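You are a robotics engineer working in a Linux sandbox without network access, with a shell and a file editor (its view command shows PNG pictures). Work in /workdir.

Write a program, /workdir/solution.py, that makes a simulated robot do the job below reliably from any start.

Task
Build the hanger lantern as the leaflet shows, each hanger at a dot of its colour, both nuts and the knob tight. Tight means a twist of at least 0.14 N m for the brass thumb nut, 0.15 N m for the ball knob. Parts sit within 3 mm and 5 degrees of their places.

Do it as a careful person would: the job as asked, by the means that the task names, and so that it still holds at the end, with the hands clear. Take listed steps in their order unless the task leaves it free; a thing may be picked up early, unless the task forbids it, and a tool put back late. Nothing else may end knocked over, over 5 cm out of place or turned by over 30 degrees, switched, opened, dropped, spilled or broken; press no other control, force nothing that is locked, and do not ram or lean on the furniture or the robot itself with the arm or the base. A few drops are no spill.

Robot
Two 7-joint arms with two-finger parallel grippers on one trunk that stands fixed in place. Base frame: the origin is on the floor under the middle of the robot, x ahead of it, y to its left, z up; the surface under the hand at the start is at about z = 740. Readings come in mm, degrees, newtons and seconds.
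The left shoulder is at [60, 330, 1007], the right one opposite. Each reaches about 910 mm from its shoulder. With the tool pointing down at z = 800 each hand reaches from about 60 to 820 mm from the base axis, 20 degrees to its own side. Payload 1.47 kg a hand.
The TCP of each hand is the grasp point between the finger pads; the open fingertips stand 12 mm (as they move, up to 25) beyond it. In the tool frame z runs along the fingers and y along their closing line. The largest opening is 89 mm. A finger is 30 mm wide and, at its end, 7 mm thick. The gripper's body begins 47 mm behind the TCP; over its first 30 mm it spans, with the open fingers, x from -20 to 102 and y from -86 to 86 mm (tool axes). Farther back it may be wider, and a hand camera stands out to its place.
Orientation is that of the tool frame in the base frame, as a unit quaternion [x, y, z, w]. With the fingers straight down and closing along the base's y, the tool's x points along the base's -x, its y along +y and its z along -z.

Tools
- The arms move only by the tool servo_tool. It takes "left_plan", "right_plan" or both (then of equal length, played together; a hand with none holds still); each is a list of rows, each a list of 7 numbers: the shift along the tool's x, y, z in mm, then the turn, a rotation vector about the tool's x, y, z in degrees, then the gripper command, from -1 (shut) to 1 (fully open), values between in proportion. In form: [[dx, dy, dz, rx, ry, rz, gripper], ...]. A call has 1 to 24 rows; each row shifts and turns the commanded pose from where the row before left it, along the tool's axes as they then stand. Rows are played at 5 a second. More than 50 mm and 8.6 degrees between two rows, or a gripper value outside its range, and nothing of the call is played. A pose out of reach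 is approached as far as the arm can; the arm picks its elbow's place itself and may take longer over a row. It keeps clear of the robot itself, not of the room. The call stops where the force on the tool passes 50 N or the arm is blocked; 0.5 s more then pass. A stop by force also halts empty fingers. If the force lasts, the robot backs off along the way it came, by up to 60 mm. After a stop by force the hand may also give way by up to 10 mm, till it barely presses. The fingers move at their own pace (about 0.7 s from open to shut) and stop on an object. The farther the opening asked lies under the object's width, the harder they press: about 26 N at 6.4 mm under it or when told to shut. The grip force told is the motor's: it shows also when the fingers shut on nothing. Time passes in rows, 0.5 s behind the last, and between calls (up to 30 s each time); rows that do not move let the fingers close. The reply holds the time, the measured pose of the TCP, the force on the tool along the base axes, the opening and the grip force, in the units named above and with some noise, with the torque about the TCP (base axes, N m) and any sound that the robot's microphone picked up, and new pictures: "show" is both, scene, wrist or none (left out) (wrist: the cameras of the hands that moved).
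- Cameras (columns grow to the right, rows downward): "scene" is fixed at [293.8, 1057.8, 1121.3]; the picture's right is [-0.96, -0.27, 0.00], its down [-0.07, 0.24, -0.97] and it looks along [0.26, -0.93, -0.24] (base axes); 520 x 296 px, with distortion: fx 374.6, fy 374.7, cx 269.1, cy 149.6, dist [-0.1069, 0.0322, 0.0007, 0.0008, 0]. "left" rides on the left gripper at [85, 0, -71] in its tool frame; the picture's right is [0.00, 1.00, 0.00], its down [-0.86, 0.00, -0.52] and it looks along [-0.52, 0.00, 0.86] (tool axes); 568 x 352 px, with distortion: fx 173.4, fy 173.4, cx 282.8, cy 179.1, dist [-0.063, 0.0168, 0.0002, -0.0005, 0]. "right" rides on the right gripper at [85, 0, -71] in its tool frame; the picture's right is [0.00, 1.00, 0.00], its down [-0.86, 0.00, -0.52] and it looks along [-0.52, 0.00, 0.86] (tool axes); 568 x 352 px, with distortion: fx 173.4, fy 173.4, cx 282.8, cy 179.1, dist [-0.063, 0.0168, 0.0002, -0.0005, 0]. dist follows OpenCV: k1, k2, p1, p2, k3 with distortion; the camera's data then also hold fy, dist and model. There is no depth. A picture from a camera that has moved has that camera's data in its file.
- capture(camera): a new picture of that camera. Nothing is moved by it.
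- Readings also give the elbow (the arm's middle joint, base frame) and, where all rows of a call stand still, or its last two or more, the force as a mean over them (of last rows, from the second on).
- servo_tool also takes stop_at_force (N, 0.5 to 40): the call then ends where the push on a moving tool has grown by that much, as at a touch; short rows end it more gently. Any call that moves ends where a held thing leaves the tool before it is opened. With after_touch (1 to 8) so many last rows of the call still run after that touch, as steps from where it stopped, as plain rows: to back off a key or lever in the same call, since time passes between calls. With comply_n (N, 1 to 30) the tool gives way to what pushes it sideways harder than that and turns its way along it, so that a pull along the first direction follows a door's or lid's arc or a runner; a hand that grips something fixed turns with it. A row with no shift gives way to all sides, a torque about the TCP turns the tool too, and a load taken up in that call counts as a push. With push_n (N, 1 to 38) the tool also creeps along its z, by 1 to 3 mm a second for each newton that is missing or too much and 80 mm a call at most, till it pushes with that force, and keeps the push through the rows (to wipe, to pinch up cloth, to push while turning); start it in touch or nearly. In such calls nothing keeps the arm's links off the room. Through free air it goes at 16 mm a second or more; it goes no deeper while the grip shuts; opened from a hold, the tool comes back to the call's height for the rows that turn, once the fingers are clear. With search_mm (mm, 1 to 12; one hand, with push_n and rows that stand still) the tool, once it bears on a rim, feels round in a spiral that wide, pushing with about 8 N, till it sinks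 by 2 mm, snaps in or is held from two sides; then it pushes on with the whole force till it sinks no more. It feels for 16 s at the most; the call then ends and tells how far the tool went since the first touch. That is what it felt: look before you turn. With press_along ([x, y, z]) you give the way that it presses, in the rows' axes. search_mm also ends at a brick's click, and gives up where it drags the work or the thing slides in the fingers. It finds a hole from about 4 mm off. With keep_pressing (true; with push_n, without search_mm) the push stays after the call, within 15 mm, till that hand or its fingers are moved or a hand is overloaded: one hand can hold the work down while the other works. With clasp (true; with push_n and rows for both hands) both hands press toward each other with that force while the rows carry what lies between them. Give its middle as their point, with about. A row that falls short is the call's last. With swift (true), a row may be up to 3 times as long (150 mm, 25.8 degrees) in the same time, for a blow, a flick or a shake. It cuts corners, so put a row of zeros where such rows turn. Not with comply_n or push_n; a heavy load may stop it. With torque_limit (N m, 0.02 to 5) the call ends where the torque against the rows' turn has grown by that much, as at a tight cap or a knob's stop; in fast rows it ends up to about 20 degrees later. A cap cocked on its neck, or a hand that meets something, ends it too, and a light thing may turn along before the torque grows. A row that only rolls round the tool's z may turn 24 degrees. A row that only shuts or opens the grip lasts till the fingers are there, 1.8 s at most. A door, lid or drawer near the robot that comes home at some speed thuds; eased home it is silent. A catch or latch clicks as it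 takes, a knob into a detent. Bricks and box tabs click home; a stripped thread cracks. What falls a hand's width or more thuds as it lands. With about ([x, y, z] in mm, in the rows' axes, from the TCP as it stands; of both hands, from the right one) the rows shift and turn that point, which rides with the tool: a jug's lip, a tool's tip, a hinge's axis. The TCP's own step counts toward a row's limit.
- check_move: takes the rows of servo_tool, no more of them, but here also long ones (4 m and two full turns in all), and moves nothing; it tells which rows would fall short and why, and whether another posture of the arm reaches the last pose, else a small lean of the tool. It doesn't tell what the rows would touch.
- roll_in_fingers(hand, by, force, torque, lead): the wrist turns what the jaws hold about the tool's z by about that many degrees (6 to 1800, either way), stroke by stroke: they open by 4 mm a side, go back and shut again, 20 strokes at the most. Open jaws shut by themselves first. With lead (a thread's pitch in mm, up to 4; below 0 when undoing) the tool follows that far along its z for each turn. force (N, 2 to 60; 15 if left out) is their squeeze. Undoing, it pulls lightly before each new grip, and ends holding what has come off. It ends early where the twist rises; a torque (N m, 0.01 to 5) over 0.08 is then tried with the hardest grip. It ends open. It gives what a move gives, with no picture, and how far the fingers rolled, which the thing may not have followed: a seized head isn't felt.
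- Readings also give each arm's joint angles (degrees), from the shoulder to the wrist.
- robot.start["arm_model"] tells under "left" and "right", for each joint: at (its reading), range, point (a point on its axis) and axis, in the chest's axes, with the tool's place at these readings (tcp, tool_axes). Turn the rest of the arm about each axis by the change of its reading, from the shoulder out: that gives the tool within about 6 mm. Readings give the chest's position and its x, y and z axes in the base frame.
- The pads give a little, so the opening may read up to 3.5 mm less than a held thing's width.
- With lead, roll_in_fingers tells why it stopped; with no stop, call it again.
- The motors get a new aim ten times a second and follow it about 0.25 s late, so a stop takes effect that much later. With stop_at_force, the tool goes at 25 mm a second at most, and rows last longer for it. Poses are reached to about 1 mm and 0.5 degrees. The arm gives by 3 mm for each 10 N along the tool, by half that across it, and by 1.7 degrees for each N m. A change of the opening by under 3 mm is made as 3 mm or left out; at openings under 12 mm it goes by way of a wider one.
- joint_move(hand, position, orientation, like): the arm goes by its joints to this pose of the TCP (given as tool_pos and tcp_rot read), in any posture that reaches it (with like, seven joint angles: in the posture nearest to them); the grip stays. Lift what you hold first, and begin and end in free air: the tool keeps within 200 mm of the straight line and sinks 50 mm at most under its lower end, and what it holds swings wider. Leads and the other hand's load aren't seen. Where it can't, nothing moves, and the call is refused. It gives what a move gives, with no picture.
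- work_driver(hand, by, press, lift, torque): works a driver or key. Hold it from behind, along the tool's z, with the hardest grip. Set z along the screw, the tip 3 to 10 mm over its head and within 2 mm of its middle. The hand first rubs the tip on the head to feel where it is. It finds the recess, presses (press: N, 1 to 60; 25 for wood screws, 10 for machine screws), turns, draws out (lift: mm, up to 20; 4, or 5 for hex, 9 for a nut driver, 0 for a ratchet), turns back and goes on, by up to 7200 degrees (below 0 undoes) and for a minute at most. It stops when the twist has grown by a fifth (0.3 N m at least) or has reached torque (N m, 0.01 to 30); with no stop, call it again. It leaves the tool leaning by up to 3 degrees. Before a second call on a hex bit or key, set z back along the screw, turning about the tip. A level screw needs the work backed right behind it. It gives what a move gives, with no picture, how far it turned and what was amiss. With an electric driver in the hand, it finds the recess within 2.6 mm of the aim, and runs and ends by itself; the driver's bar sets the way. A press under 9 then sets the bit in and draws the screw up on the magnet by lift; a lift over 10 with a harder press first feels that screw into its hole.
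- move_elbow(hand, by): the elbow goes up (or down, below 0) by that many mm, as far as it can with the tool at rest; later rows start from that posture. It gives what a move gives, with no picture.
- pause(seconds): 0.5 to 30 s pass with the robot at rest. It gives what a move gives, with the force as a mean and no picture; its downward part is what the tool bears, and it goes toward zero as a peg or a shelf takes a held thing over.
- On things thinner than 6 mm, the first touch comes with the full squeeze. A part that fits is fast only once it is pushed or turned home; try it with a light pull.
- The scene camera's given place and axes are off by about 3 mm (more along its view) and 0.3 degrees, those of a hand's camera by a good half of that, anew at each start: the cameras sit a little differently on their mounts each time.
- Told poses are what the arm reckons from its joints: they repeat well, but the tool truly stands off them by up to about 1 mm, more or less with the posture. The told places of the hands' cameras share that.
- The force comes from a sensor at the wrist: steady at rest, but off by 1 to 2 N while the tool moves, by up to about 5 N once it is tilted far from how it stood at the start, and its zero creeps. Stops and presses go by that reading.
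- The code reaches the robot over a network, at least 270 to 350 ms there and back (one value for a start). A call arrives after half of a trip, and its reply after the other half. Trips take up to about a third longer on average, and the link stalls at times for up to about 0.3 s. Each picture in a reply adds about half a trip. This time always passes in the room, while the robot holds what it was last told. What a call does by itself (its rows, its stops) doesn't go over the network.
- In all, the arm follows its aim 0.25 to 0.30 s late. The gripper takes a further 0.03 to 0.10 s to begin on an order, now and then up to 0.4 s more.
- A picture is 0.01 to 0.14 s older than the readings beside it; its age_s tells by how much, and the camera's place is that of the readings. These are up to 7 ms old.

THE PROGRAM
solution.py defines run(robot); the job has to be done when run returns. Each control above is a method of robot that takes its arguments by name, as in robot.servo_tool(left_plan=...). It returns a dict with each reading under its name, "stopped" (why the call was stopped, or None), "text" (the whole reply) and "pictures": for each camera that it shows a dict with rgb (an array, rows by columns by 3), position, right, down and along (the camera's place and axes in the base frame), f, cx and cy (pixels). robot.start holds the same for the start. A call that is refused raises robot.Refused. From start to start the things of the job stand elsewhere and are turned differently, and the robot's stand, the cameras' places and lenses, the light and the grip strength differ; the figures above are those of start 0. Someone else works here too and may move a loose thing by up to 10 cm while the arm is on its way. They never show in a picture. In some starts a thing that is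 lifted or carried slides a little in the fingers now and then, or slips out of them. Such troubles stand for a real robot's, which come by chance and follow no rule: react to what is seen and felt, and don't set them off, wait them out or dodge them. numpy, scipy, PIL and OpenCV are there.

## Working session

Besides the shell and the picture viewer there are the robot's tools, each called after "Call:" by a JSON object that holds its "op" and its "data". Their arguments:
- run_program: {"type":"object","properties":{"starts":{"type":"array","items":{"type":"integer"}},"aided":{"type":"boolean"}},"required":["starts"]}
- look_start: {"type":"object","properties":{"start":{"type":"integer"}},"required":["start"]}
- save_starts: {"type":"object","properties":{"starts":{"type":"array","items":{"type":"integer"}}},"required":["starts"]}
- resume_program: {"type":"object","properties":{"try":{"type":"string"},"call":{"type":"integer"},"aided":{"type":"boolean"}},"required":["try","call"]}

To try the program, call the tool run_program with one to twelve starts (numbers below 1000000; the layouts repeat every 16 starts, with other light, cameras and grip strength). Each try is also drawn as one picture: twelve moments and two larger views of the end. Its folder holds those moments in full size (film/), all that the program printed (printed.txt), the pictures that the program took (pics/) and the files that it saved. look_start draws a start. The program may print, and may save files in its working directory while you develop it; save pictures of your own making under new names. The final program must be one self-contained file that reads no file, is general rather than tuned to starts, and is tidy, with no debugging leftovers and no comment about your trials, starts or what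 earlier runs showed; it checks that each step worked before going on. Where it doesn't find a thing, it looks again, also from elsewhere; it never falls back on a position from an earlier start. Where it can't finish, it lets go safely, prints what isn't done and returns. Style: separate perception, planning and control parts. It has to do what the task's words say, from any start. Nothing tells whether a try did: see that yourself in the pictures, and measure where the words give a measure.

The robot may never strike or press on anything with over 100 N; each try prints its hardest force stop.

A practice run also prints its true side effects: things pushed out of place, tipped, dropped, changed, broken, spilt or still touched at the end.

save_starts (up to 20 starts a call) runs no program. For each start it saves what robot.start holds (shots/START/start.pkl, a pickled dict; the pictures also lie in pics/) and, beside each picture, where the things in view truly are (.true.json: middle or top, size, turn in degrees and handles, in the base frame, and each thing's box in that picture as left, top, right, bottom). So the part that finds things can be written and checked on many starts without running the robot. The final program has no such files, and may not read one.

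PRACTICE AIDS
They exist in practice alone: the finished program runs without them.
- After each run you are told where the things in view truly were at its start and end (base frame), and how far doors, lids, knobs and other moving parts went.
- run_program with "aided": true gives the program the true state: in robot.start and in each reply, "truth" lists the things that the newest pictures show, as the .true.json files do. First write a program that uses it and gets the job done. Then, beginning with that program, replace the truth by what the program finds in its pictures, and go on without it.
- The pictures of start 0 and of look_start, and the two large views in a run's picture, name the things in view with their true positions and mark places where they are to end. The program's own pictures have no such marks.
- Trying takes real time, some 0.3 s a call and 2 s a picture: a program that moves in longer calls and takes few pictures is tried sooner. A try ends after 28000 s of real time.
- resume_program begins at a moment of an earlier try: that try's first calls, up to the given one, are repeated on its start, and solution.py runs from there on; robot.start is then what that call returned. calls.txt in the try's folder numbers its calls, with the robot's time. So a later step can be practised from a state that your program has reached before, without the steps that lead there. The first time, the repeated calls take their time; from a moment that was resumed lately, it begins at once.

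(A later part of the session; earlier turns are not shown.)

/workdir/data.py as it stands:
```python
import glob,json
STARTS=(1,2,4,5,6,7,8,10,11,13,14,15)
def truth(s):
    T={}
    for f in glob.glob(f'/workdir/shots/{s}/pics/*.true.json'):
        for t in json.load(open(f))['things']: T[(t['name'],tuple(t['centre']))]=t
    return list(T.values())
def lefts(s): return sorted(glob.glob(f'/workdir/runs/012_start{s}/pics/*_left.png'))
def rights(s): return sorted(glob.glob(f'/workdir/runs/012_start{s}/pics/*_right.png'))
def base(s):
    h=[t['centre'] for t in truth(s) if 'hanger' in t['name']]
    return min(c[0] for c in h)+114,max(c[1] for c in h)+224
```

```bash
cd /workdir && cat src/50_plan.py
```

```text
def steps_between(start, goal, shift, turn):
    angle = np.linalg.norm(rotvec(start.R.T @ goal.R))
    return int(max(1, np.ceil(np.linalg.norm(goal.p - start.p) / shift), np.ceil(angle / turn)))


def backed(tool, distance):
    return tool - distance * tool.R[:, 2]


def stop_before(place, hold, stop):
    """The tool's pose with the held part so far behind, to the right of and over its place."""
    tool = place @ hold.inv
    right = unit(flat(tool.R[:, 1]))
    return tool + np.array([-np.cross(Z, right), right, place.R[:, 2]]).T @ stop


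def swept(tool, angle, about, axis=Z):
    """The tool's poses as it turns about an axis."""
    return [tool.turned(rot(axis, share * angle), about) for share in (1 / 3, 2 / 3, 1)]


def carries(hanger, hold, gate):
    """Ways for a hanger just lifted from its rack: round the corner into the aisle beside it, and along to the gate."""
    place, middle = hanger.inv @ (gate @ hold).p, upright(37.5 * X)
    sense = np.sign(place[1])
    for side in (-1, 1):
        for straight, deep in ((25, 30), (35, 20), (45, 10)):
            start, end = upright(side * straight * X), upright(side * np.array([70, -sense * deep, 0]), -90 * sense)
            poses = [middle @ start.toward(end, share) @ middle.inv for share in (0, 1 / 3, 2 / 3, 1)]
            poses.append(poses[-1] + (place[1] - poses[-1].p[1] - 15 * sense) * Y)
            yield [hanger @ pose @ hold.inv for pose in (upright(0 * Z), *poses)]


@dataclass(frozen=True, eq=False)
class Plan:
    """A way of the tool from pose to pose, what it is for, and the joint angles at its first pose."""

    way: list
    aim: object = None
    cost: float = 0.0
    q: np.ndarray = None


class Planner:
    """Chooses ways and postures for one arm that keep clear of what is on the bench."""

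    JOINT_ROOM, WORK_GAP, TRANSIT_GAP, EASY = 3.0, 1.2, 15.0, 14.0

    def __init__(self, arm, bench):
        self.arm, self.bench = arm, bench
        inward = -10 * np.sign(arm.shoulder[1])
        rest = Pose(arm.shoulder + 330 * heading(inward) + 125 * Z, lean(inward, 10))
        self.home = arm.postures(rest.p, rest.R)[0][0]
        links = [drum(arm.GIRTH, z - arm.GIRTH, z + arm.GIRTH, at=(x, y)) for x, y, z in arm.links(self.home)]
        bench.parked[arm] = links + [solid.at(rest) for solid in gripper(FULLY_OPEN)]

    def gaps(self, q, bodies, solids):
        """For each posture and solid, how near the arm or one of the bodies that ride on the tool comes."""
        places, axes = self.arm.forward(q)[:2]
        links = self.arm.links(q)
        middles = places[:, None] + np.array([body.pose.p for body in bodies]) @ axes.swapaxes(1, 2)
        sizes = np.array([np.linalg.norm(body.half) for body in bodies])
        skins = [body.skin(np.clip(body.half.max() / 4.2, 5, 12)) for body in bodies]
        gaps = np.empty((len(q), len(solids)))
        for gap, solid in zip(gaps.T, solids):
            gap[:] = np.minimum(solid.distance(links).min(1) - self.arm.GIRTH, 2 * self.TRANSIT_GAP)
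            for skin, near in zip(skins, (solid.distance(middles) - sizes < self.TRANSIT_GAP).T):
                if near.any():
                    points = places[near, None] + skin @ axes[near].swapaxes(1, 2)
                    gap[near] = np.minimum(gap[near], solid.distance(points).min(1))
        return gaps

    def follow(self, ways):
        """Joint angles along the ways, in each posture that reaches; whose way each is; and each sample's leg."""
        poses, legs = [[way[0] for way in ways]], [0]
        for leg in range(1, len(ways[0])):
            count = max(steps_between(way[leg - 1], way[leg], 14, 8) for way in ways)
            poses += [[way[leg - 1].toward(way[leg], (i + 1) / count) for way in ways] for i in range(count)]
            legs += [leg] * count
        places, axes = (np.array([[getattr(pose, part) for pose in row] for row in poses]) for part in "pR")
        q, reached = self.arm.postures(places[0], axes[0])
        track, whose = q[reached][None], np.nonzero(reached)[0]
        for place, facing in zip(places[1:], axes[1:]):
            if len(whose):
                q, reached = self.arm.inverse(place[whose], facing[whose], track[-1], rounds=6)
                track, whose = np.concatenate([track, q[None]])[:, reached], whose[reached]
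        return track, whose, np.array(legs)

    def rank(self, plans, near, opening, but=(), load=(), laden=0, margin=WORK_GAP):
        """Those of the plans that the arm can follow clear of things, the easiest first.

        The load has to be clear as well, up to the pose that is numbered by laden.
        """
        track, whose, legs = self.follow([plan.way for plan in plans])
        room = self.arm.room(track).min(0, initial=25)
        strain = 0.3 * (25 - room) + 0.015 * np.abs(track[0] - near).sum(-1) + 0.03 * np.abs(track[..., 4]).max(0)
        best = list({whose[i]: i for i in np.argsort(-strain) if room[i] > self.JOINT_ROOM}.values())
        if not best:
            return []
        solids = self.bench.obstacles(self.arm, but)
        gaps = np.hstack([self.gaps(part[:, best].reshape(-1, 7), bodies, solids).reshape(len(part), len(best), -1).min(0)
                          for part, bodies in ((track, gripper(opening)), (track[legs <= laden], load)) if bodies])
        costs = strain[best] + (np.maximum(9 - gaps, 0) ** 2).sum(-1) / 10
        return sorted([replace(plans[whose[i]], cost=plans[whose[i]].cost + cost, q=track[0, i])
                       for i, cost, gap in zip(best, costs, gaps.min(-1)) if gap >= margin], key=lambda plan: plan.cost)

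    def route(self, start, goal, opening, load):
        """The postures to pass through by joint moves from the start to the goal."""
        bodies, solids = gripper(opening) + load, self.bench.obstacles(self.arm)
        nodes = np.array([start, goal, self.home, *self.withdrawn(start), *self.withdrawn(goal)])
        ends, end_gaps = self.arm.forward(nodes[:2])[0], self.gaps(nodes[:2], bodies, solids).min(-1)
        effort = (np.abs(nodes[:, None] - nodes)[..., :6].max(-1) + 25) * (1 - np.eye(len(nodes)))

        def free(a, b):
            q = np.linspace(a, b, int(np.abs(b - a).max() / 1.2) + 2)
            places = self.arm.forward(q)[0]
            away = np.linalg.norm(places[:, None] - ends, axis=-1)
            needed = np.minimum(self.TRANSIT_GAP, (end_gaps - 1.5 + 0.2 * np.maximum(away - 30, 0)).min(-1))
            return all((self.gaps(q[part], bodies, solids).min(-1) >= needed[part]).all()
                       for part in (np.s_[::7], np.s_[:]))

        queue, done = [(0.0, 0.0, [0])], set()
        while queue:
            _, spent, path = heapq.heappop(queue)
            if path[-1] not in done and (len(path) == 1 or free(*nodes[path[-2:]])):
                if path[-1] == 1:
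                    return [q for a, b in zip(nodes[path], nodes[path[1:]]) for q in self.split(a, b)]
                done.add(path[-1])
                for node, total in enumerate(spent + effort[path[-1]]):
                    heapq.heappush(queue, (total + effort[node, 1], total, path + [node]))
        raise Trouble("there is no free way for the arm")

    def split(self, start, goal):
        """A joint move in pieces, none of which bows out or sags much."""
        places = self.arm.forward(np.linspace(start, goal, 15))[0]
        bow = np.linalg.norm(places - np.linspace(places[0], places[-1], 15), axis=-1).max()
        if bow < 140 and places[:, 2].min() > places[[0, -1], 2].min() - 30:
            return [goal]
        return self.split(start, (start + goal) / 2) + self.split((start + goal) / 2, goal)

    def withdrawn(self, q):
        """Postures like this one that are higher, nearer to the shoulder or farther from the lantern."""
        tool = self.arm.pose(q)
        inward, outward = unit(flat(self.arm.shoulder - tool.p)), unit(flat(tool.p - self.bench.lantern.p))
        places = np.array([tool.p + up * Z + back * inward + out * outward for up, back, out in (
            (40, 0, 0), (110, 0, 0), (10, 70, 0), (60, 70, 0), (130, 70, 0), (60, 170, 0), (200, 30, 0), (220, 160, 0),
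            (320, 90, 0), (10, 0, 60), (120, 0, 80), (260, 40, 90))])
        found, reached = self.arm.inverse(places, tool.R[None], np.tile(q, (len(places), 1)))
        return found[reached & (self.arm.room(found) > self.JOINT_ROOM)]

    def looks(self, point, rays, distance, near, opening, but=()):
        """Poses from which the camera sees the point along one of the rays, above the picture's middle."""
        plans = []
        for ray in rays:
            eye = point - distance * ray
            if not hidden(eye, point[None], self.bench.things(but), 3)[0]:
                plans += [Plan([Pose(eye, pointing(ray) @ rot(Z, roll) @ rot(X, -12)) @ MOUNT.inv], ray)
                          for roll in range(0, 360, 20)]
        return self.rank(plans, near, opening, margin=self.TRANSIT_GAP) if plans else []

    def picking(self, piece, seat):
        """A way to take the piece in a grip with which it can also be set in its seat, or None.

        Its aim is the piece's pose and the tool's pose in that frame.
        """
        kind, found = piece.kind, []
        for order, tilt in enumerate(kind.leans):
            for ahead in kind.aheads:
                plans = [Plan([backed(frame @ grip, kind.clear), frame @ grip, frame @ grip + LIFT * Z], (frame, grip))
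                         for frame, grip in piece.grips(tilt, ahead)]
                for pick in self.rank(plans, self.home, kind.width + OPEN_BY, but=[piece])[:4]:
                    frame, grip = pick.aim
                    for place in self.placing(piece, frame + LIFT * Z, grip.inv, seat, pick.q)[:1]:
                        found.append(replace(pick, cost=pick.cost + place.cost + 2 * order))
            if any(plan.cost < self.EASY + 4 * order for plan in found):
                break
        return min(found, key=lambda plan: plan.cost, default=None)

    def placing(self, piece, lifted, hold, seat, near):
        """Ways to bring the held piece to its seat and leave it there.

        Their aim is the seat, turned as it is to be met, and the turn that starts a threaded piece.
        """
        kind, plans = piece.kind, []
        for turn in kind.turns:
            turned = seat @ upright(0 * Z, turn)
            place = self.bench.place_of(kind, turned)
            way_in = [stop_before(place, hold, stop) for stop in kind.stops]
            landed = stop_before(place, hold, (0, 0, kind.rest))
            lead_ins = list(carries(lifted, hold, way_in[0])) if kind in HANGER_KINDS else [[]]
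            for twist in (96, 40) if kind.torque else (0,):
                twisting = swept(landed, -twist, place.p)
                way = [*way_in, landed, *twisting, backed(twisting[-1], kind.clear)]
                plans += [Plan(lead_in + way, (turned, twist), 4.0 * (twist == 40)) for lead_in in lead_ins]
        load = [solid.at(hold) for solid in kind.shape.solids]
        opening = kind.width + kind.release - 2 * kind.shy
        return self.rank(plans, near, opening, but=[piece], load=load, laden=len(lead_ins[0]) + 1)

    def screwing(self, piece, tilt, angle, near):
        """Ways for clockwise strokes on a nut or knob, with the fingers where they are once it is home."""
        kind, plans = piece.kind, []
        for side in ALL_ROUND:
            tool = upright(piece.pose.p) @ kind.grip(side, tilt)
            plans.append(Plan([backed(tool, kind.clear - 10), tool, *swept(tool, -angle, piece.pose.p)], (side, tilt, angle)))
        return self.rank(plans, near, kind.width + kind.release, but=[piece])

    def turning(self, angle, tilt, near):
        """Ways to turn the lantern with open fingers that push on both nuts. The tool tilts away from the shoulder."""
        lantern, sense, plans = self.bench.lantern, np.sign(angle), []
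        slope = rot(unit(np.cross(lantern.p - self.arm.shoulder, Z)), tilt)
        tip = lantern @ ((DISC_SEAT + DISC_TOP + 3 + 0.85 * tilt) * Z)
        for side in (0, 180):
            axes = slope @ lean(lantern.yaw + side - sense * (SPANNER_TRAIL + SPANNER_SLACK), 0)
            tool = Pose(tip - fingertip(SPANNER_GAP) * axes[:, 2], axes)
            turning = swept(tool, angle + sense * SPANNER_SLACK, tip, slope @ Z)
            eased = swept(turning[-1], -sense * 6, tip, slope @ Z)[-1]
            plans.append(Plan([backed(tool, 36), tool, *turning, eased, backed(eased, 36)]))
        return self.rank(plans, near, SPANNER_GAP, but=[BASE, *self.bench.fitted(NUTS)])

    def steadying(self, near):
        """Ways to take one of the lantern's hangers by the neck, low and on this arm's side. Their aim is that hanger."""
        found = []
        for hanger in self.bench.fitted(*HANGER_KINDS):
            if (hanger.pose.p - self.bench.lantern.p)[1] * np.sign(self.arm.shoulder[1]) > 15:
                tools = [hanger.pose @ Pose(NECK - fingertip(NECK_WIDTH) * lean(180, tilt)[:, 2], lean(180, tilt))
                         for tilt in (55, 70)]
                plans = [Plan([backed(tool, 55), tool], hanger) for tool in tools]
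                found += self.rank(plans, near, NECK_WIDTH + OPEN_BY, but=[hanger])
        return sorted(found, key=lambda plan: plan.cost)
```

```bash
cd /workdir && ls . exp runs && cat dev.py exp/ctl.py && cat t10.py
```

```text
.:
__pycache__
b.sh
cal0.py
data.py
dev.py
exp
kin0.py
lens.pkl
lib0.py
m1.py
m2.py
m3.py
m4.py
m5.py
mot0.py
pics
runs
seat.pkl
sheet.py
shots
solution.py
src
start0
t1.py
t10.py
t11.py
t2.py
t3.py
t4.py
t5.py
t6.py
t7.py
t8.py
t9.py
v

exp:
ctl.py
e1.py
e2.py
e3.py
e4.py
e5.py
e6.py
e7.py

runs:
002_start1
003_start0
004_start0
005_start0
006_start0
007_start0
008_start0
009_start0
010_start0
011_start0
012_start1
012_start10
012_start11
012_start13
012_start14
012_start15
012_start2
012_start4
012_start5
012_start6
012_start7
012_start8
013_start0
014_start0
015_start0
import glob,json,sys,time
for f in sorted(glob.glob('/workdir/src/*.py')): exec(compile(open(f).read(),f,'exec'))
from data import *
np.set_printoptions(precision=2,suppress=True,linewidth=200)
a=np.radians(31.16)
MOUNT0=Pose(np.array([85.05,0,-70.3]),np.array([[0,1,0],[-np.cos(a),0,-np.sin(a)],[-np.sin(a),0,np.cos(a)]]).T)
def V(*a): return np.array(a,float)
def pic(f):
    f=f.replace('.png','');d=json.load(open(f+'.json'));d['rgb']=cv2.imread(f+'.png')[:,:,::-1].copy();return d
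def view(f,gap,lens=Lens()): return View(pic(f),lens,MOUNT,gap)
def draw(items,out='v/a.png',size=480,cols=3,pad=10):
    "items: (view,[(shape,pose,others)])"
    ims=[]
    for v,things in items:
        uv=np.concatenate([v.project(p@visible(v,s,p,o)[:,0]) for s,p,o in things])
        if not len(uv): continue
        lo=np.maximum(uv.min(0)-pad,0).astype(int);hi=np.minimum(uv.max(0)+pad,v.rgb.shape[1::-1]).astype(int)
        k=size/max(hi-lo);im=cv2.resize(v.rgb[lo[1]:hi[1],lo[0]:hi[0],::-1].astype(np.uint8),None,fx=k,fy=k,interpolation=cv2.INTER_CUBIC)
        for p in np.clip(uv,-999,999): cv2.circle(im,tuple(((p-lo+.5)*k).astype(int)),1,(255,0,255),-1)
        ims.append(cv2.copyMakeBorder(im,0,size+2-im.shape[0],0,size+2-im.shape[1],0))
    cols=min(cols,len(ims))
    while len(ims)%cols:ims.append(ims[0]*0)
    cv2.imwrite(out,np.vstack([np.hstack(ims[i:i+cols]) for i in range(0,len(ims),cols)]))
import pickle
def lens_of(s,i=0): return Lens(Pose(*pickle.load(open('/workdir/seat.pkl','rb'))[s,i]))
def survey_views(s): return [view(f,0,lens_of(s)) for f in lefts(s)[2:]]
def v0(run,n,gap,side='left'): return view(f'/workdir/runs/{run:03d}_start0/pics/{n:03d}_{side}',gap,lens_of(0,side=='right'))
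def dimfit(make,D,cases,reaches=(3,2.5,2,1.5,1.5,1.2),sig=1.):
    "cases: [views,pose,doubt,others]"
    K=list(D);D=dict(D);xs=[np.zeros(6) for c in cases]
    for it,reach in enumerate(reaches):
        H=np.eye(len(K))/sig**2;b=np.zeros(len(K));back=[];rs=[]
        shapes=[make(D)]+[make({**D,k:D[k]+1e-4}) for k in K]
        for (vs,p0,doubt,oth),x in zip(cases,xs):
            doubt=np.array(doubt,float);p=nudged(p0,x*doubt);R=[];W=[];A=[];G=[]
            for v in vs:
                eye=p.inv@v.pose.p;m=shapes[0].outline(eye);k=v.unhidden(carried(m,p),oth)
                if not k.any(): continue
                f,n,w=v.snap(carried(m[k],p),reach);res=lambda q,pts:((v.project(q@pts)-f)*n).sum(1)
                r=res(p,m[k,0]);R.append(r);W.append(w/(1+(r/(.2*reach))**2)/.4**2)
                A.append(np.array([(res(nudged(p0,(x+1e-4*e)*doubt),m[k,0])-r)/1e-4 for e in np.eye(6)]).T)
                g=[]
                for s in shapes[1:]:
                    mm=s.outline(eye);g.append((res(p,mm[k,0])-r)/1e-4 if len(mm)==len(m) else 0*r)
                G.append(np.array(g).T)
            r,w,A,G=map(np.concatenate,(R,W,A,G));G[np.abs(G)>50]=0
            N=np.linalg.inv(A.T@(A*w[:,None])+np.eye(6));AG=A.T@(G*w[:,None]);ar=A.T@(w*r)+x
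            H+=G.T@(G*w[:,None])-AG.T@N@AG;b+=G.T@(w*r)-AG.T@N@ar;back.append((N,AG,ar));rs.append(np.median(np.abs(r[w>1])))
        dd=-np.linalg.solve(H,b)*(it>0)
        xs=[x-N@(ar+AG@dd) for x,(N,AG,ar) in zip(xs,back)];D={k:D[k]+e for k,e in zip(K,dd)}
    print({k:(round(float(v),2),round(float(s),2)) for (k,v),s in zip(D.items(),np.sqrt(np.diag(np.linalg.inv(H))))},'res',np.round(np.median(rs),2))
    return make(D),[nudged(c[1],x*np.array(c[2])) for c,x in zip(cases,xs)]
def true_poses(s,name):
    return [upright(V(*t['centre'][:2],t['foot_top_z'][0]),t['yaw']) for t in truth(s) if name in t['name'] and t['tilt']<3]

import pickle
np.set_printoptions(precision=1,suppress=True,linewidth=200)
def tipz(gap): return 12+np.sqrt(55**2-(gap/2-9)**2)-42.04
class H:
    def __init__(s,robot,side,start=None,gap=None):
        s.robot,s.side=robot,side
        s.kin=Kinematics(robot.start if 'arm_model' in robot.start else pickle.load(open('/workdir/shots/0/start.pkl','rb')),side)
        s.take(robot.start);s.aim=s.pose;s.g=1. if gap is None else gap/44.5-1
    def take(s,r):
        s.r=r;k=s.side+'_'
        s.pose=Pose(np.array(r[k+'tool_pos']),Rotation.from_quat(r[k+'tcp_rot']).as_matrix())
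        s.F=np.array(r[k+'force']);s.T=np.array(r[k+'torque']);s.gap=r[k+'finger_gap'];s.q=np.array(r[k+'joint angles'])
        return r
    def log(s,tag):
        ex=[l for l in s.r['text'].split('\n') if not l.startswith(('t:','left_','right_','chest','left joints','right joints'))]
        print(s.side[0],tag,'p',s.pose.p,'err',s.pose.p-s.aim.p,rotvec(s.pose.R@s.aim.R.T),'F',s.F,'T',s.T.tolist(),'gap',s.gap,'q',s.q.round().astype(int).tolist(),'t',s.r['t'],*[e[:200] for e in ex])
    def rows(s,poses):
        out=[];a=s.aim
        for b in poses:
            d=a.inv@b;out.append([float(v) for v in [*d.p,*rotvec(d.R),s.g]]);a=b
        return out
    def play(s,poses,tag='go',**kw):
        while poses:
            now,poses=poses[:24],poses[24:]
            k=dict(kw)
            if poses:k.pop('show',None)
            a=s.aim
            r=s.take(s.robot.servo_tool(**{s.side+'_plan':s.rows(now)},**k));s.aim=now[-1]
            if 'out of reach' in r['text']: s.log(tag);raise Trouble('reach')
            if r['stopped'] or 'push_n' in k or 'comply_n' in k:
                d=now[-1].p-a.p
                if 'line' in r['text'] and np.linalg.norm(rotvec(a.R.T@now[-1].R))<.01: s.aim=Pose(a.p+unit(d)*(unit(d)@(s.pose.p-a.p)),a.R)
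                else: s.aim=s.pose
                if r['stopped']:break
        s.log(tag);return r
    def go(s,to,step=30,turn=8,settle=0,**kw):
        if not isinstance(to,Pose): to=s.aim+np.array(to,float)
        n=int(max(1,np.ceil(np.linalg.norm(to.p-s.aim.p)/step),np.ceil(np.linalg.norm(rotvec(s.aim.R.T@to.R))/turn)))
        return s.play([s.aim.toward(to,(i+1)/n) for i in range(n)]+[to]*settle,**kw)
    def touch(s,d,f=2,step=2,**kw): return s.go(d,step=step,stop_at_force=f,tag='touch',**kw)
    def grip(s,gap,n=1,**kw):
        s.g=gap/44.5-1;return s.play([s.aim]*n,tag='grip',**kw)
    def still(s,n=2,**kw): return s.play([s.aim]*n,tag='still',**kw)
    def jm(s,to,q=None):
        if q is None:
            qs,ok=s.kin.postures(to.p,to.R);room=s.kin.room(qs)
            sc=np.where(ok,np.minimum(room,25)-.02*np.abs(qs-s.q).sum(1),-999);q=qs[sc.argmax()]
            if not ok.any(): raise Trouble('ik')
        s.take(s.robot.joint_move(hand=s.side,position=to.p.tolist(),orientation=Rotation.from_matrix(to.R).as_quat().tolist(),like=q.tolist()))
        s.aim=to;s.log('jm')
    def look(s): return s.robot.capture(camera=s.side)
def tell(r,*names):
    for t in r.get('truth',[]):
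        if any(n in t['name'] for n in names): print('    truth',t['name'],t['centre'],t['yaw'],t['tilt'],t['foot_top_z'])
def V(*a): return np.array(a,float)
def P(p,az,tilt): return Pose(np.array(p,float),lean(az,tilt))
from dev import *
assert np.allclose(MOUNT.R,MOUNT0.R)
def world(s):
    S=upright(V(*base(s),749));b=Bench(S);b.unseen=[]
    K={'candle':CANDLES,'sleeve':SLEEVES,'bead':BEADS,'disc':DISCS,'lid':LIDS,'nut':NUTS,'yellow':YELLOWS,'teal':TEALS}
    vs=survey_views(s) if s in STARTS else None
    if vs:
        for k in LOOSE_KINDS: b.pieces+=[Piece(k,p) for _,p in search(vs,k.look,S.p+[-10,250,0],(250,320),k.count,b.things())]
    if vs: b.pieces=[p for p in b.pieces if p.kind is not BEADS]
    for t in truth(s):
        k=next((v for n,v in K.items() if n in t['name']),None)
        if k in HANGER_KINDS:
            p=upright(V(t['centre'][0]-39.5,t['centre'][1],753));b.pieces.append(Piece(k,p));b.racks.append(RACK.at(p))
        elif k is BEADS and t['tilt']>30: b.pieces.append(Piece(k,lying(0,10.5,8)+V(*t['centre'][:2],740)))
        elif k and (not vs or k is BEADS): b.pieces.append(Piece(k,upright(V(*t['centre'][:2],t['foot_top_z'][0]),t['yaw']+90)))
    if not vs: b.pieces.append(Piece(KNOBS,upright(S.p+[17,172,0])))
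    return b
def seat(kind,i):
    if kind in (BEADS,NUTS): return upright(V(0,POST_PLACES[i],POST_TOP if kind is BEADS else DISC_SEAT+DISC_TOP))
    return upright({CANDLES:16,SLEEVES:22,DISCS:222,LIDS:244,KNOBS:278}[kind]*Z)
def desc(t): return f'az{azimuth_of(np.cross(Z,t.R[:,1])):.0f} l{np.degrees(np.arctan2(t.R[2,0],-t.R[2,2])):.0f}'
def main(s):
    st=pickle.load(open(f'shots/{s}/start.pkl','rb'));b=world(s)
    P={h:Planner(Kinematics(st,h),b) for h in ('left','right')};Q={h:P[h].home for h in P};L,R=P['left'],P['right']
    print('=====',s,base(s))
    def to(h,q,op,load=[]):
        try: n=len(P[h].route(Q[h],q,op,load))
        except Trouble: n='NOROUTE'
        Q[h]=q;return n
    def end(h,way,i=-1): Q[h]=P[h].arm.inverse(way[i].p,way[i].R,min(P[h].arm.postures(way[i].p,way[i].R)[0],key=lambda q:np.abs(q-Q[h])[:6].sum()))[0]
    def do(h,pc,se):
        t=time.time();k=pc.kind;line=f'{k.name:7.7}'
        if k not in HANGER_KINDS:
            rays=[np.cos(np.radians(55))*heading(a)-np.sin(np.radians(55))*Z for a in range(0,360,45)]
            for j in range(2):
                o=P[h].looks(pc.heart,rays,170 if k in (BEADS,NUTS,KNOBS) else 230,Q[h],40,[pc])
                if not o: line+=' NOLOOK';break
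                line+=f' {to(h,o[0].q,40)}';rays=[r for r in rays if abs(unit(flat(r))@unit(flat(o[0].aim)))<.5]
        pk=P[h].picking(pc,se)
        if not pk:
            h='right';pk=P[h].picking(pc,se);line+=' RIGHT'
        if not pk: print(line,'FAIL');pc.seat=se;b.set_lantern(b.lantern,b.play);return
        fr,g=pk.aim;line+=f' pick {desc(pk.way[1])} c{pk.cost:.0f} r{to(h,pk.q,k.width+15)}';end(h,pk.way)
        b.pieces.remove(pc);pl=P[h].placing(pc,fr+LIFT*Z,g.inv,se,Q[h])[0]
        line+=f' place {desc(pl.way[-2])} c{pl.cost:.0f} q{pl.q[3]:.0f},{pl.q[4]:.0f},{pl.q[5]:.0f} r{to(h,pl.q,k.width,[x.at(g.inv) for x in k.shape.solids])}';end(h,pl.way)
        pc.seat=se;b.pieces.append(pc);b.set_lantern(b.lantern,b.play)
        if k.torque:
            for tilt,ang,hh in [(t,a,x) for t in (0,4,8,12,18) for a in (120,96,72) for x in P]:
                o=P[hh].screwing(pc,tilt,ang,Q[hh])
                if o: line+=f' screw {hh} {o[0].aim} c{o[0].cost:.0f}';break
            else: line+=' NOSCREW'
            if k is KNOBS:
                oh='right' if hh=='left' else 'left';o=P[oh].steadying(P[oh].home);Q[oh]=P[oh].home
                line+=f' steady {desc(o[0].way[1])} c{o[0].cost:.0f} r{to(oh,o[0].q,25)}' if o else ' NOSTEADY'
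        print(line,flush=True)
    for k in (CANDLES,SLEEVES,BEADS,DISCS,NUTS):
        for i in range(k.count): do('left',b.loose(k)[0],seat(k,i))
    print('home',to('left',L.home,40))
    for k,yaws in ((YELLOWS,(45,135,225,315)),(TEALS,(270,180,90,0))):
        for y in yaws:
            a=wrap(y-b.lantern.yaw)
            for tilt,h in [(t,x) for t in (0,1.5,3,4.5) for x in ('right','left')]:
                o=P[h].turning(a,tilt,Q[h])
                if o: print(f' turn {a:.0f} {h} l{tilt} c{o[0].cost:.0f} r{to(h,o[0].q,74)}',end=' ');end(h,o[0].way);break
            else: print(' NOTURN',end=' ')
            if h=='left': to(h,L.home,74)
            b.set_lantern(upright(b.lantern.p,y),b.play);stn=-112.5-y
            do('right',min(b.loose(k),key=lambda p:np.linalg.norm(p.pose.p-b.lantern.p)),upright(HANGER_RADIUS*heading(stn)+4*Z,stn))
    print('home',to('right',R.home,40))
    for k in (LIDS,KNOBS): do('left',b.loose(k)[0],seat(k,0))
def go():
    for s in eval(sys.argv[1]): main(s)
def spy(P,n=3):
    "print why rank() rejects"
    orig=P.rank
    def rank(plans,near,opening,but=(),load=(),laden=0,margin=1.2):
        r=orig(plans,near,opening,but,load,laden,margin)
        if not r:
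            track,whose,legs=P.follow([p.way for p in plans]);room=P.arm.room(track).min(0,initial=25)
            ok=[i for i in range(len(whose)) if room[i]>3];sol=P.bench.obstacles(P.arm,but);res=[]
            for i in {whose[i]:i for i in sorted(ok,key=lambda i:room[i])}.values():
                G=P.gaps(track[:,i],gripper(opening),sol);w='grip'
                if load:
                    H=P.gaps(track[legs<=laden,i],load,sol)
                    if H.min()<G.min(): G=H;w='load'
                a,j=np.unravel_index(G.argmin(),G.shape);res.append((round(G.min(),1),w,int(legs[a]),desc(plans[whose[i]].way[1]),(sol[j].pose.p-P.bench.site.p).round().tolist(),sol[j].half.tolist()))
            print('   rejected',desc(plans[0].way[1]),'load' if load else '',len(plans),'reach',len(set(whose)),'room',len(ok),room.max(initial=-9).round(1),*sorted(res,reverse=True)[:n])
        return r
    P.rank=rank
def setup(s,h):
    st=pickle.load(open(f'shots/{s}/start.pkl','rb'));b=world(s);P=Planner(Kinematics(st,h),b);spy(P,1);return b,P
def fitall(b,*kinds):
    for k in kinds:
        for i,pc in enumerate(b.loose(k)): pc.seat=seat(k,i)
    b.set_lantern(b.lantern,b.play)
if __name__=='__main__': go()
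```

```bash
cd /workdir && cat exp/e5.py | head -120; echo ------; cat exp/e6.py | head -120; echo -----; cat exp/e7.py | head -80
```

```text
import sys
B=V(567.5,4.5,0)
def run(robot):
    sys.stdout=open('log.txt','w',buffering=1)
    L=H(robot,'left',gap=30);R=H(robot,'right')
    L.go(V(0,0,50));L.jm(P([430,300,1100],0,10))
    Rr=lean(90,20);G=Pose(V(0,0,234)-25*Rr[:,2],Rr)
    h=upright([414.5,-220,751.5])
    R.grip(36);R.jm(h@G+70*Z);R.go(h@G+35*Z,settle=1,show='wrist');tell(R.go(h@G,step=12,settle=2,show='wrist'),'base','disc')
    tell(R.grip(0,show='wrist'),'yellow')
    tell(R.go(36*Z,step=9,settle=1,show='wrist'),'yellow')
    R.go(upright([414.5,-135,787])@G);R.go(upright([560,-125,787])@G,settle=1,show='wrist')
    az=-67.5
    def at(r,t,z): return upright(B+r*heading(az)+t*heading(az+90)+z*Z,az)@G
    R.go(at(110,0,787),settle=1,show='wrist')
    R.go(at(90,0,783),settle=2,show='both')
    tell(R.go(at(67.7,0,783),step=6,settle=2,show='wrist',stop_at_force=3),'yellow','base','disc')
    for r,t in ((0,0),(0,1),(0,-1),(0,2),(0,-2),(0,3),(0,-3),(1.5,0),(-1,0),(3,0)):
        print('--- offset',r,t)
        R.go(at(67.7+r,t,783),step=10,settle=1)
        x=R.touch(-35*Z,f=4,step=3,show='wrist');print('   foot z',(R.pose@G.inv).p[2])
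        tell(x,'base')
        R.go(Pose(V(*R.aim.p[:2],at(0,0,783).p[2]),R.aim.R),step=10)
------
import sys
B=V(567.5,4.5,0)
def rows(deg,dz,gap,n): return [[0,0,dz/n,0,0,deg/n,gap/44.5-1]]*n
def tighten(L,top,name,n=22,step=6):
    L.g=-1;L.still(3)
    for i in range(n):
        L.go(L.aim.turned(rot(Z,-step),L.aim.p),settle=3,tag='tight')
        if abs(L.T[2])>top:break
    tell(L.look(),name,'base')
def run(robot):
    sys.stdout=open('log.txt','w',buffering=1)
    L=H(robot,'left',gap=30);R=H(robot,'right')
    c=V(567.6,51.0,0)
    L.go(V(0,0,40));z=984+27
    L.jm(P(c+(z+40)*Z,140,0));L.go(P(c+z*Z,140,0),settle=1)
    for i in range(12):
        plan=rows(0,0,14,1)+rows(120,1/3,14,5)+rows(0,0,14,1)+rows(0,0,26,1)+rows(-120,0,26,5)
        r=L.take(robot.servo_tool(left_plan=plan));L.aim=L.aim-Z/3
    tell(L.look(),'nut')
    for i in range(5):
        L.grip(0);L.still(3)
        done=False
        for k in range(6):
            L.go(L.aim.turned(rot(Z,-20),L.aim.p)-Z*20/360,turn=24,settle=3,tag='turn')
            if abs(L.T[2])>.45: done=True;break
        tell(L.look(),'nut','base')
        L.grip(26)
        if done:break
        L.go(L.aim.turned(rot(Z,120),L.aim.p),turn=24)
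    tell(L.go(60*Z,show='wrist'),'nut','base','disc')
    L.jm(P([430,300,1100],0,10))
    # turn lantern
    g=P(B+[0,0,1009],0,10)
    R.grip(36);R.jm(g+70*Z);R.go(g+45*Z,settle=1,show='wrist');R.go(g,step=15,settle=1);R.grip(0)
    R.still(3)
    R.go(g.turned(rot(Z,45),B),settle=0);tell(R.go(g.turned(rot(Z,90),B),settle=3,show='wrist'),'base','disc')
    tell(R.go(g,settle=3,show='wrist'),'base','disc')
    R.grip(36);tell(R.go(60*Z,show='wrist'),'base','disc');R.jm(P([380,-230,1120],20,0))
    # lid
    g=P([642,353,791.5],0,0)
    L.grip(45);L.jm(g+110*Z);L.go(g+50*Z,settle=1,show='wrist');L.go(g,step=15,settle=1,show='wrist');L.grip(0)
    tell(L.go(100*Z,show='wrist'),'lid');L.go(V(-40,-50,190))
    g=P(B+[0,0.5,1037+42.5+6],-25,0)
    L.jm(g+10*Z);tell(L.go(g,settle=2,show='both'),'lid','disc')
    tell(L.touch(-70*Z,step=4,f=3,show='both'),'lid')
    L.grip(42);tell(L.go(40*Z,step=15,show='both'),'lid','base')
    L.jm(P([500,250,1080],-10,0))
    g=P([585,178,786],0,0)
    L.jm(g+150*Z);L.grip(38);L.go(g+35*Z,settle=1,show='wrist');L.go(g,step=12,settle=1,show='wrist');L.grip(0)
    tell(L.go(100*Z,show='wrist'),'knob');L.go(V(-20,60,200))
    g=P(B+[0,0.5,1037+37+6],100,0)
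    L.jm(g+10*Z);tell(L.go(g,settle=2,show='both'),'knob','lid')
    tell(L.touch(-25*Z,step=1,show='both'),'knob')
    for i in range(24):
        L.grip(0)
        for k in range(2):
            L.go(L.aim.turned(rot(Z,-120),L.aim.p)-Z/3,turn=24,settle=3,tag='turn',torque_limit=.13)
            if L.r['stopped']:break
        if i%2==0: tell(L.look(),'knob','base')
        if L.r['stopped'] or abs(L.T[2])>.1: break
        L.grip(31)
        for k in range(2): L.go(L.aim.turned(rot(Z,120),L.aim.p),turn=24,tag='back')
    tighten(L,.45,'knob',n=10,step=10)
    L.grip(40);tell(L.go(40*Z,show='both'),'knob','base','lid')
-----
import sys
B=V(567.5,4.5,0)
def rows(deg,dz,gap,n): return [[0,0,dz/n,0,0,deg/n,gap/44.5-1]]*n
def nut(L):
    for t in L.look().get('truth',[]):
        if ('nut' in t['name'] and t['centre'][2]>900) or 'base' in t['name']: print('   ',t['name'],t['centre'],t['yaw'],t['tilt'])
def run(robot):
    sys.stdout=open('log.txt','w',buffering=1)
    L=H(robot,'left',gap=30);R=H(robot,'right')
    c=V(567.8,51.2,0)
    L.go(V(0,0,40));z=1010.8
    L.jm(P(c+(z+40)*Z,140,0));L.go(P(c+z*Z,140,0),settle=1)
    for i in range(13):
        plan=rows(0,0,14,1)+rows(120,1/3,14,5)+rows(0,0,14,1)+rows(0,0,26,1)+rows(-120,0,26,5)
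        r=L.take(robot.servo_tool(left_plan=plan));L.aim=L.aim-Z/3
    L.log('seat');nut(L)
    for i in range(2):
        r=L.take(robot.roll_in_fingers(hand='left',by=240,force=60,torque=0.3));L.aim=L.pose;L.g=L.gap/44.5-1;L.log('roll');nut(L)
    L.go(P(c+1006.6*Z,140,0),turn=8,settle=1)
    for i in range(4):
        plan=rows(0,0,0,1)+rows(120,0,0,5)+rows(0,0,0,1)+rows(0,0,26,1)+rows(-120,0,26,5)
        r=L.take(robot.servo_tool(left_plan=plan));L.log('fast');nut(L)
    L.grip(0);L.still(2);print('finger force',L.r['left_finger_force'])
    out=[]
    for i in range(18):
        L.aim=L.aim.turned(rot(Z,-3),L.aim.p)
        L.take(robot.servo_tool(left_plan=rows(3,0,0,1)+rows(0,0,0,2)));out.append((L.T[2].item(),L.gap))
    print(out);nut(L)
    out=[]
    for i in range(6):
        L.take(robot.pause(seconds=.5));out.append(L.T[2].item())
    print(out,L.r['text'])
    L.grip(30);L.go(50*Z)
    # pin spanner
    L.grip(78);tz=tipz(78)
    g=P(B+(981.5+tz)*Z,0+62,0)
    L.jm(g+55*Z);L.go(g+35*Z,settle=1,show='wrist');nut(L);L.go(g,step=12,settle=1,show='wrist',stop_at_force=4)
    for a in (20,35,50,80,110):
        L.go(g.turned(rot(Z,-a),B),turn=12,settle=2,tag=f'span{a}');nut(L)
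    L.go(45*Z,show='wrist');nut(L)
```

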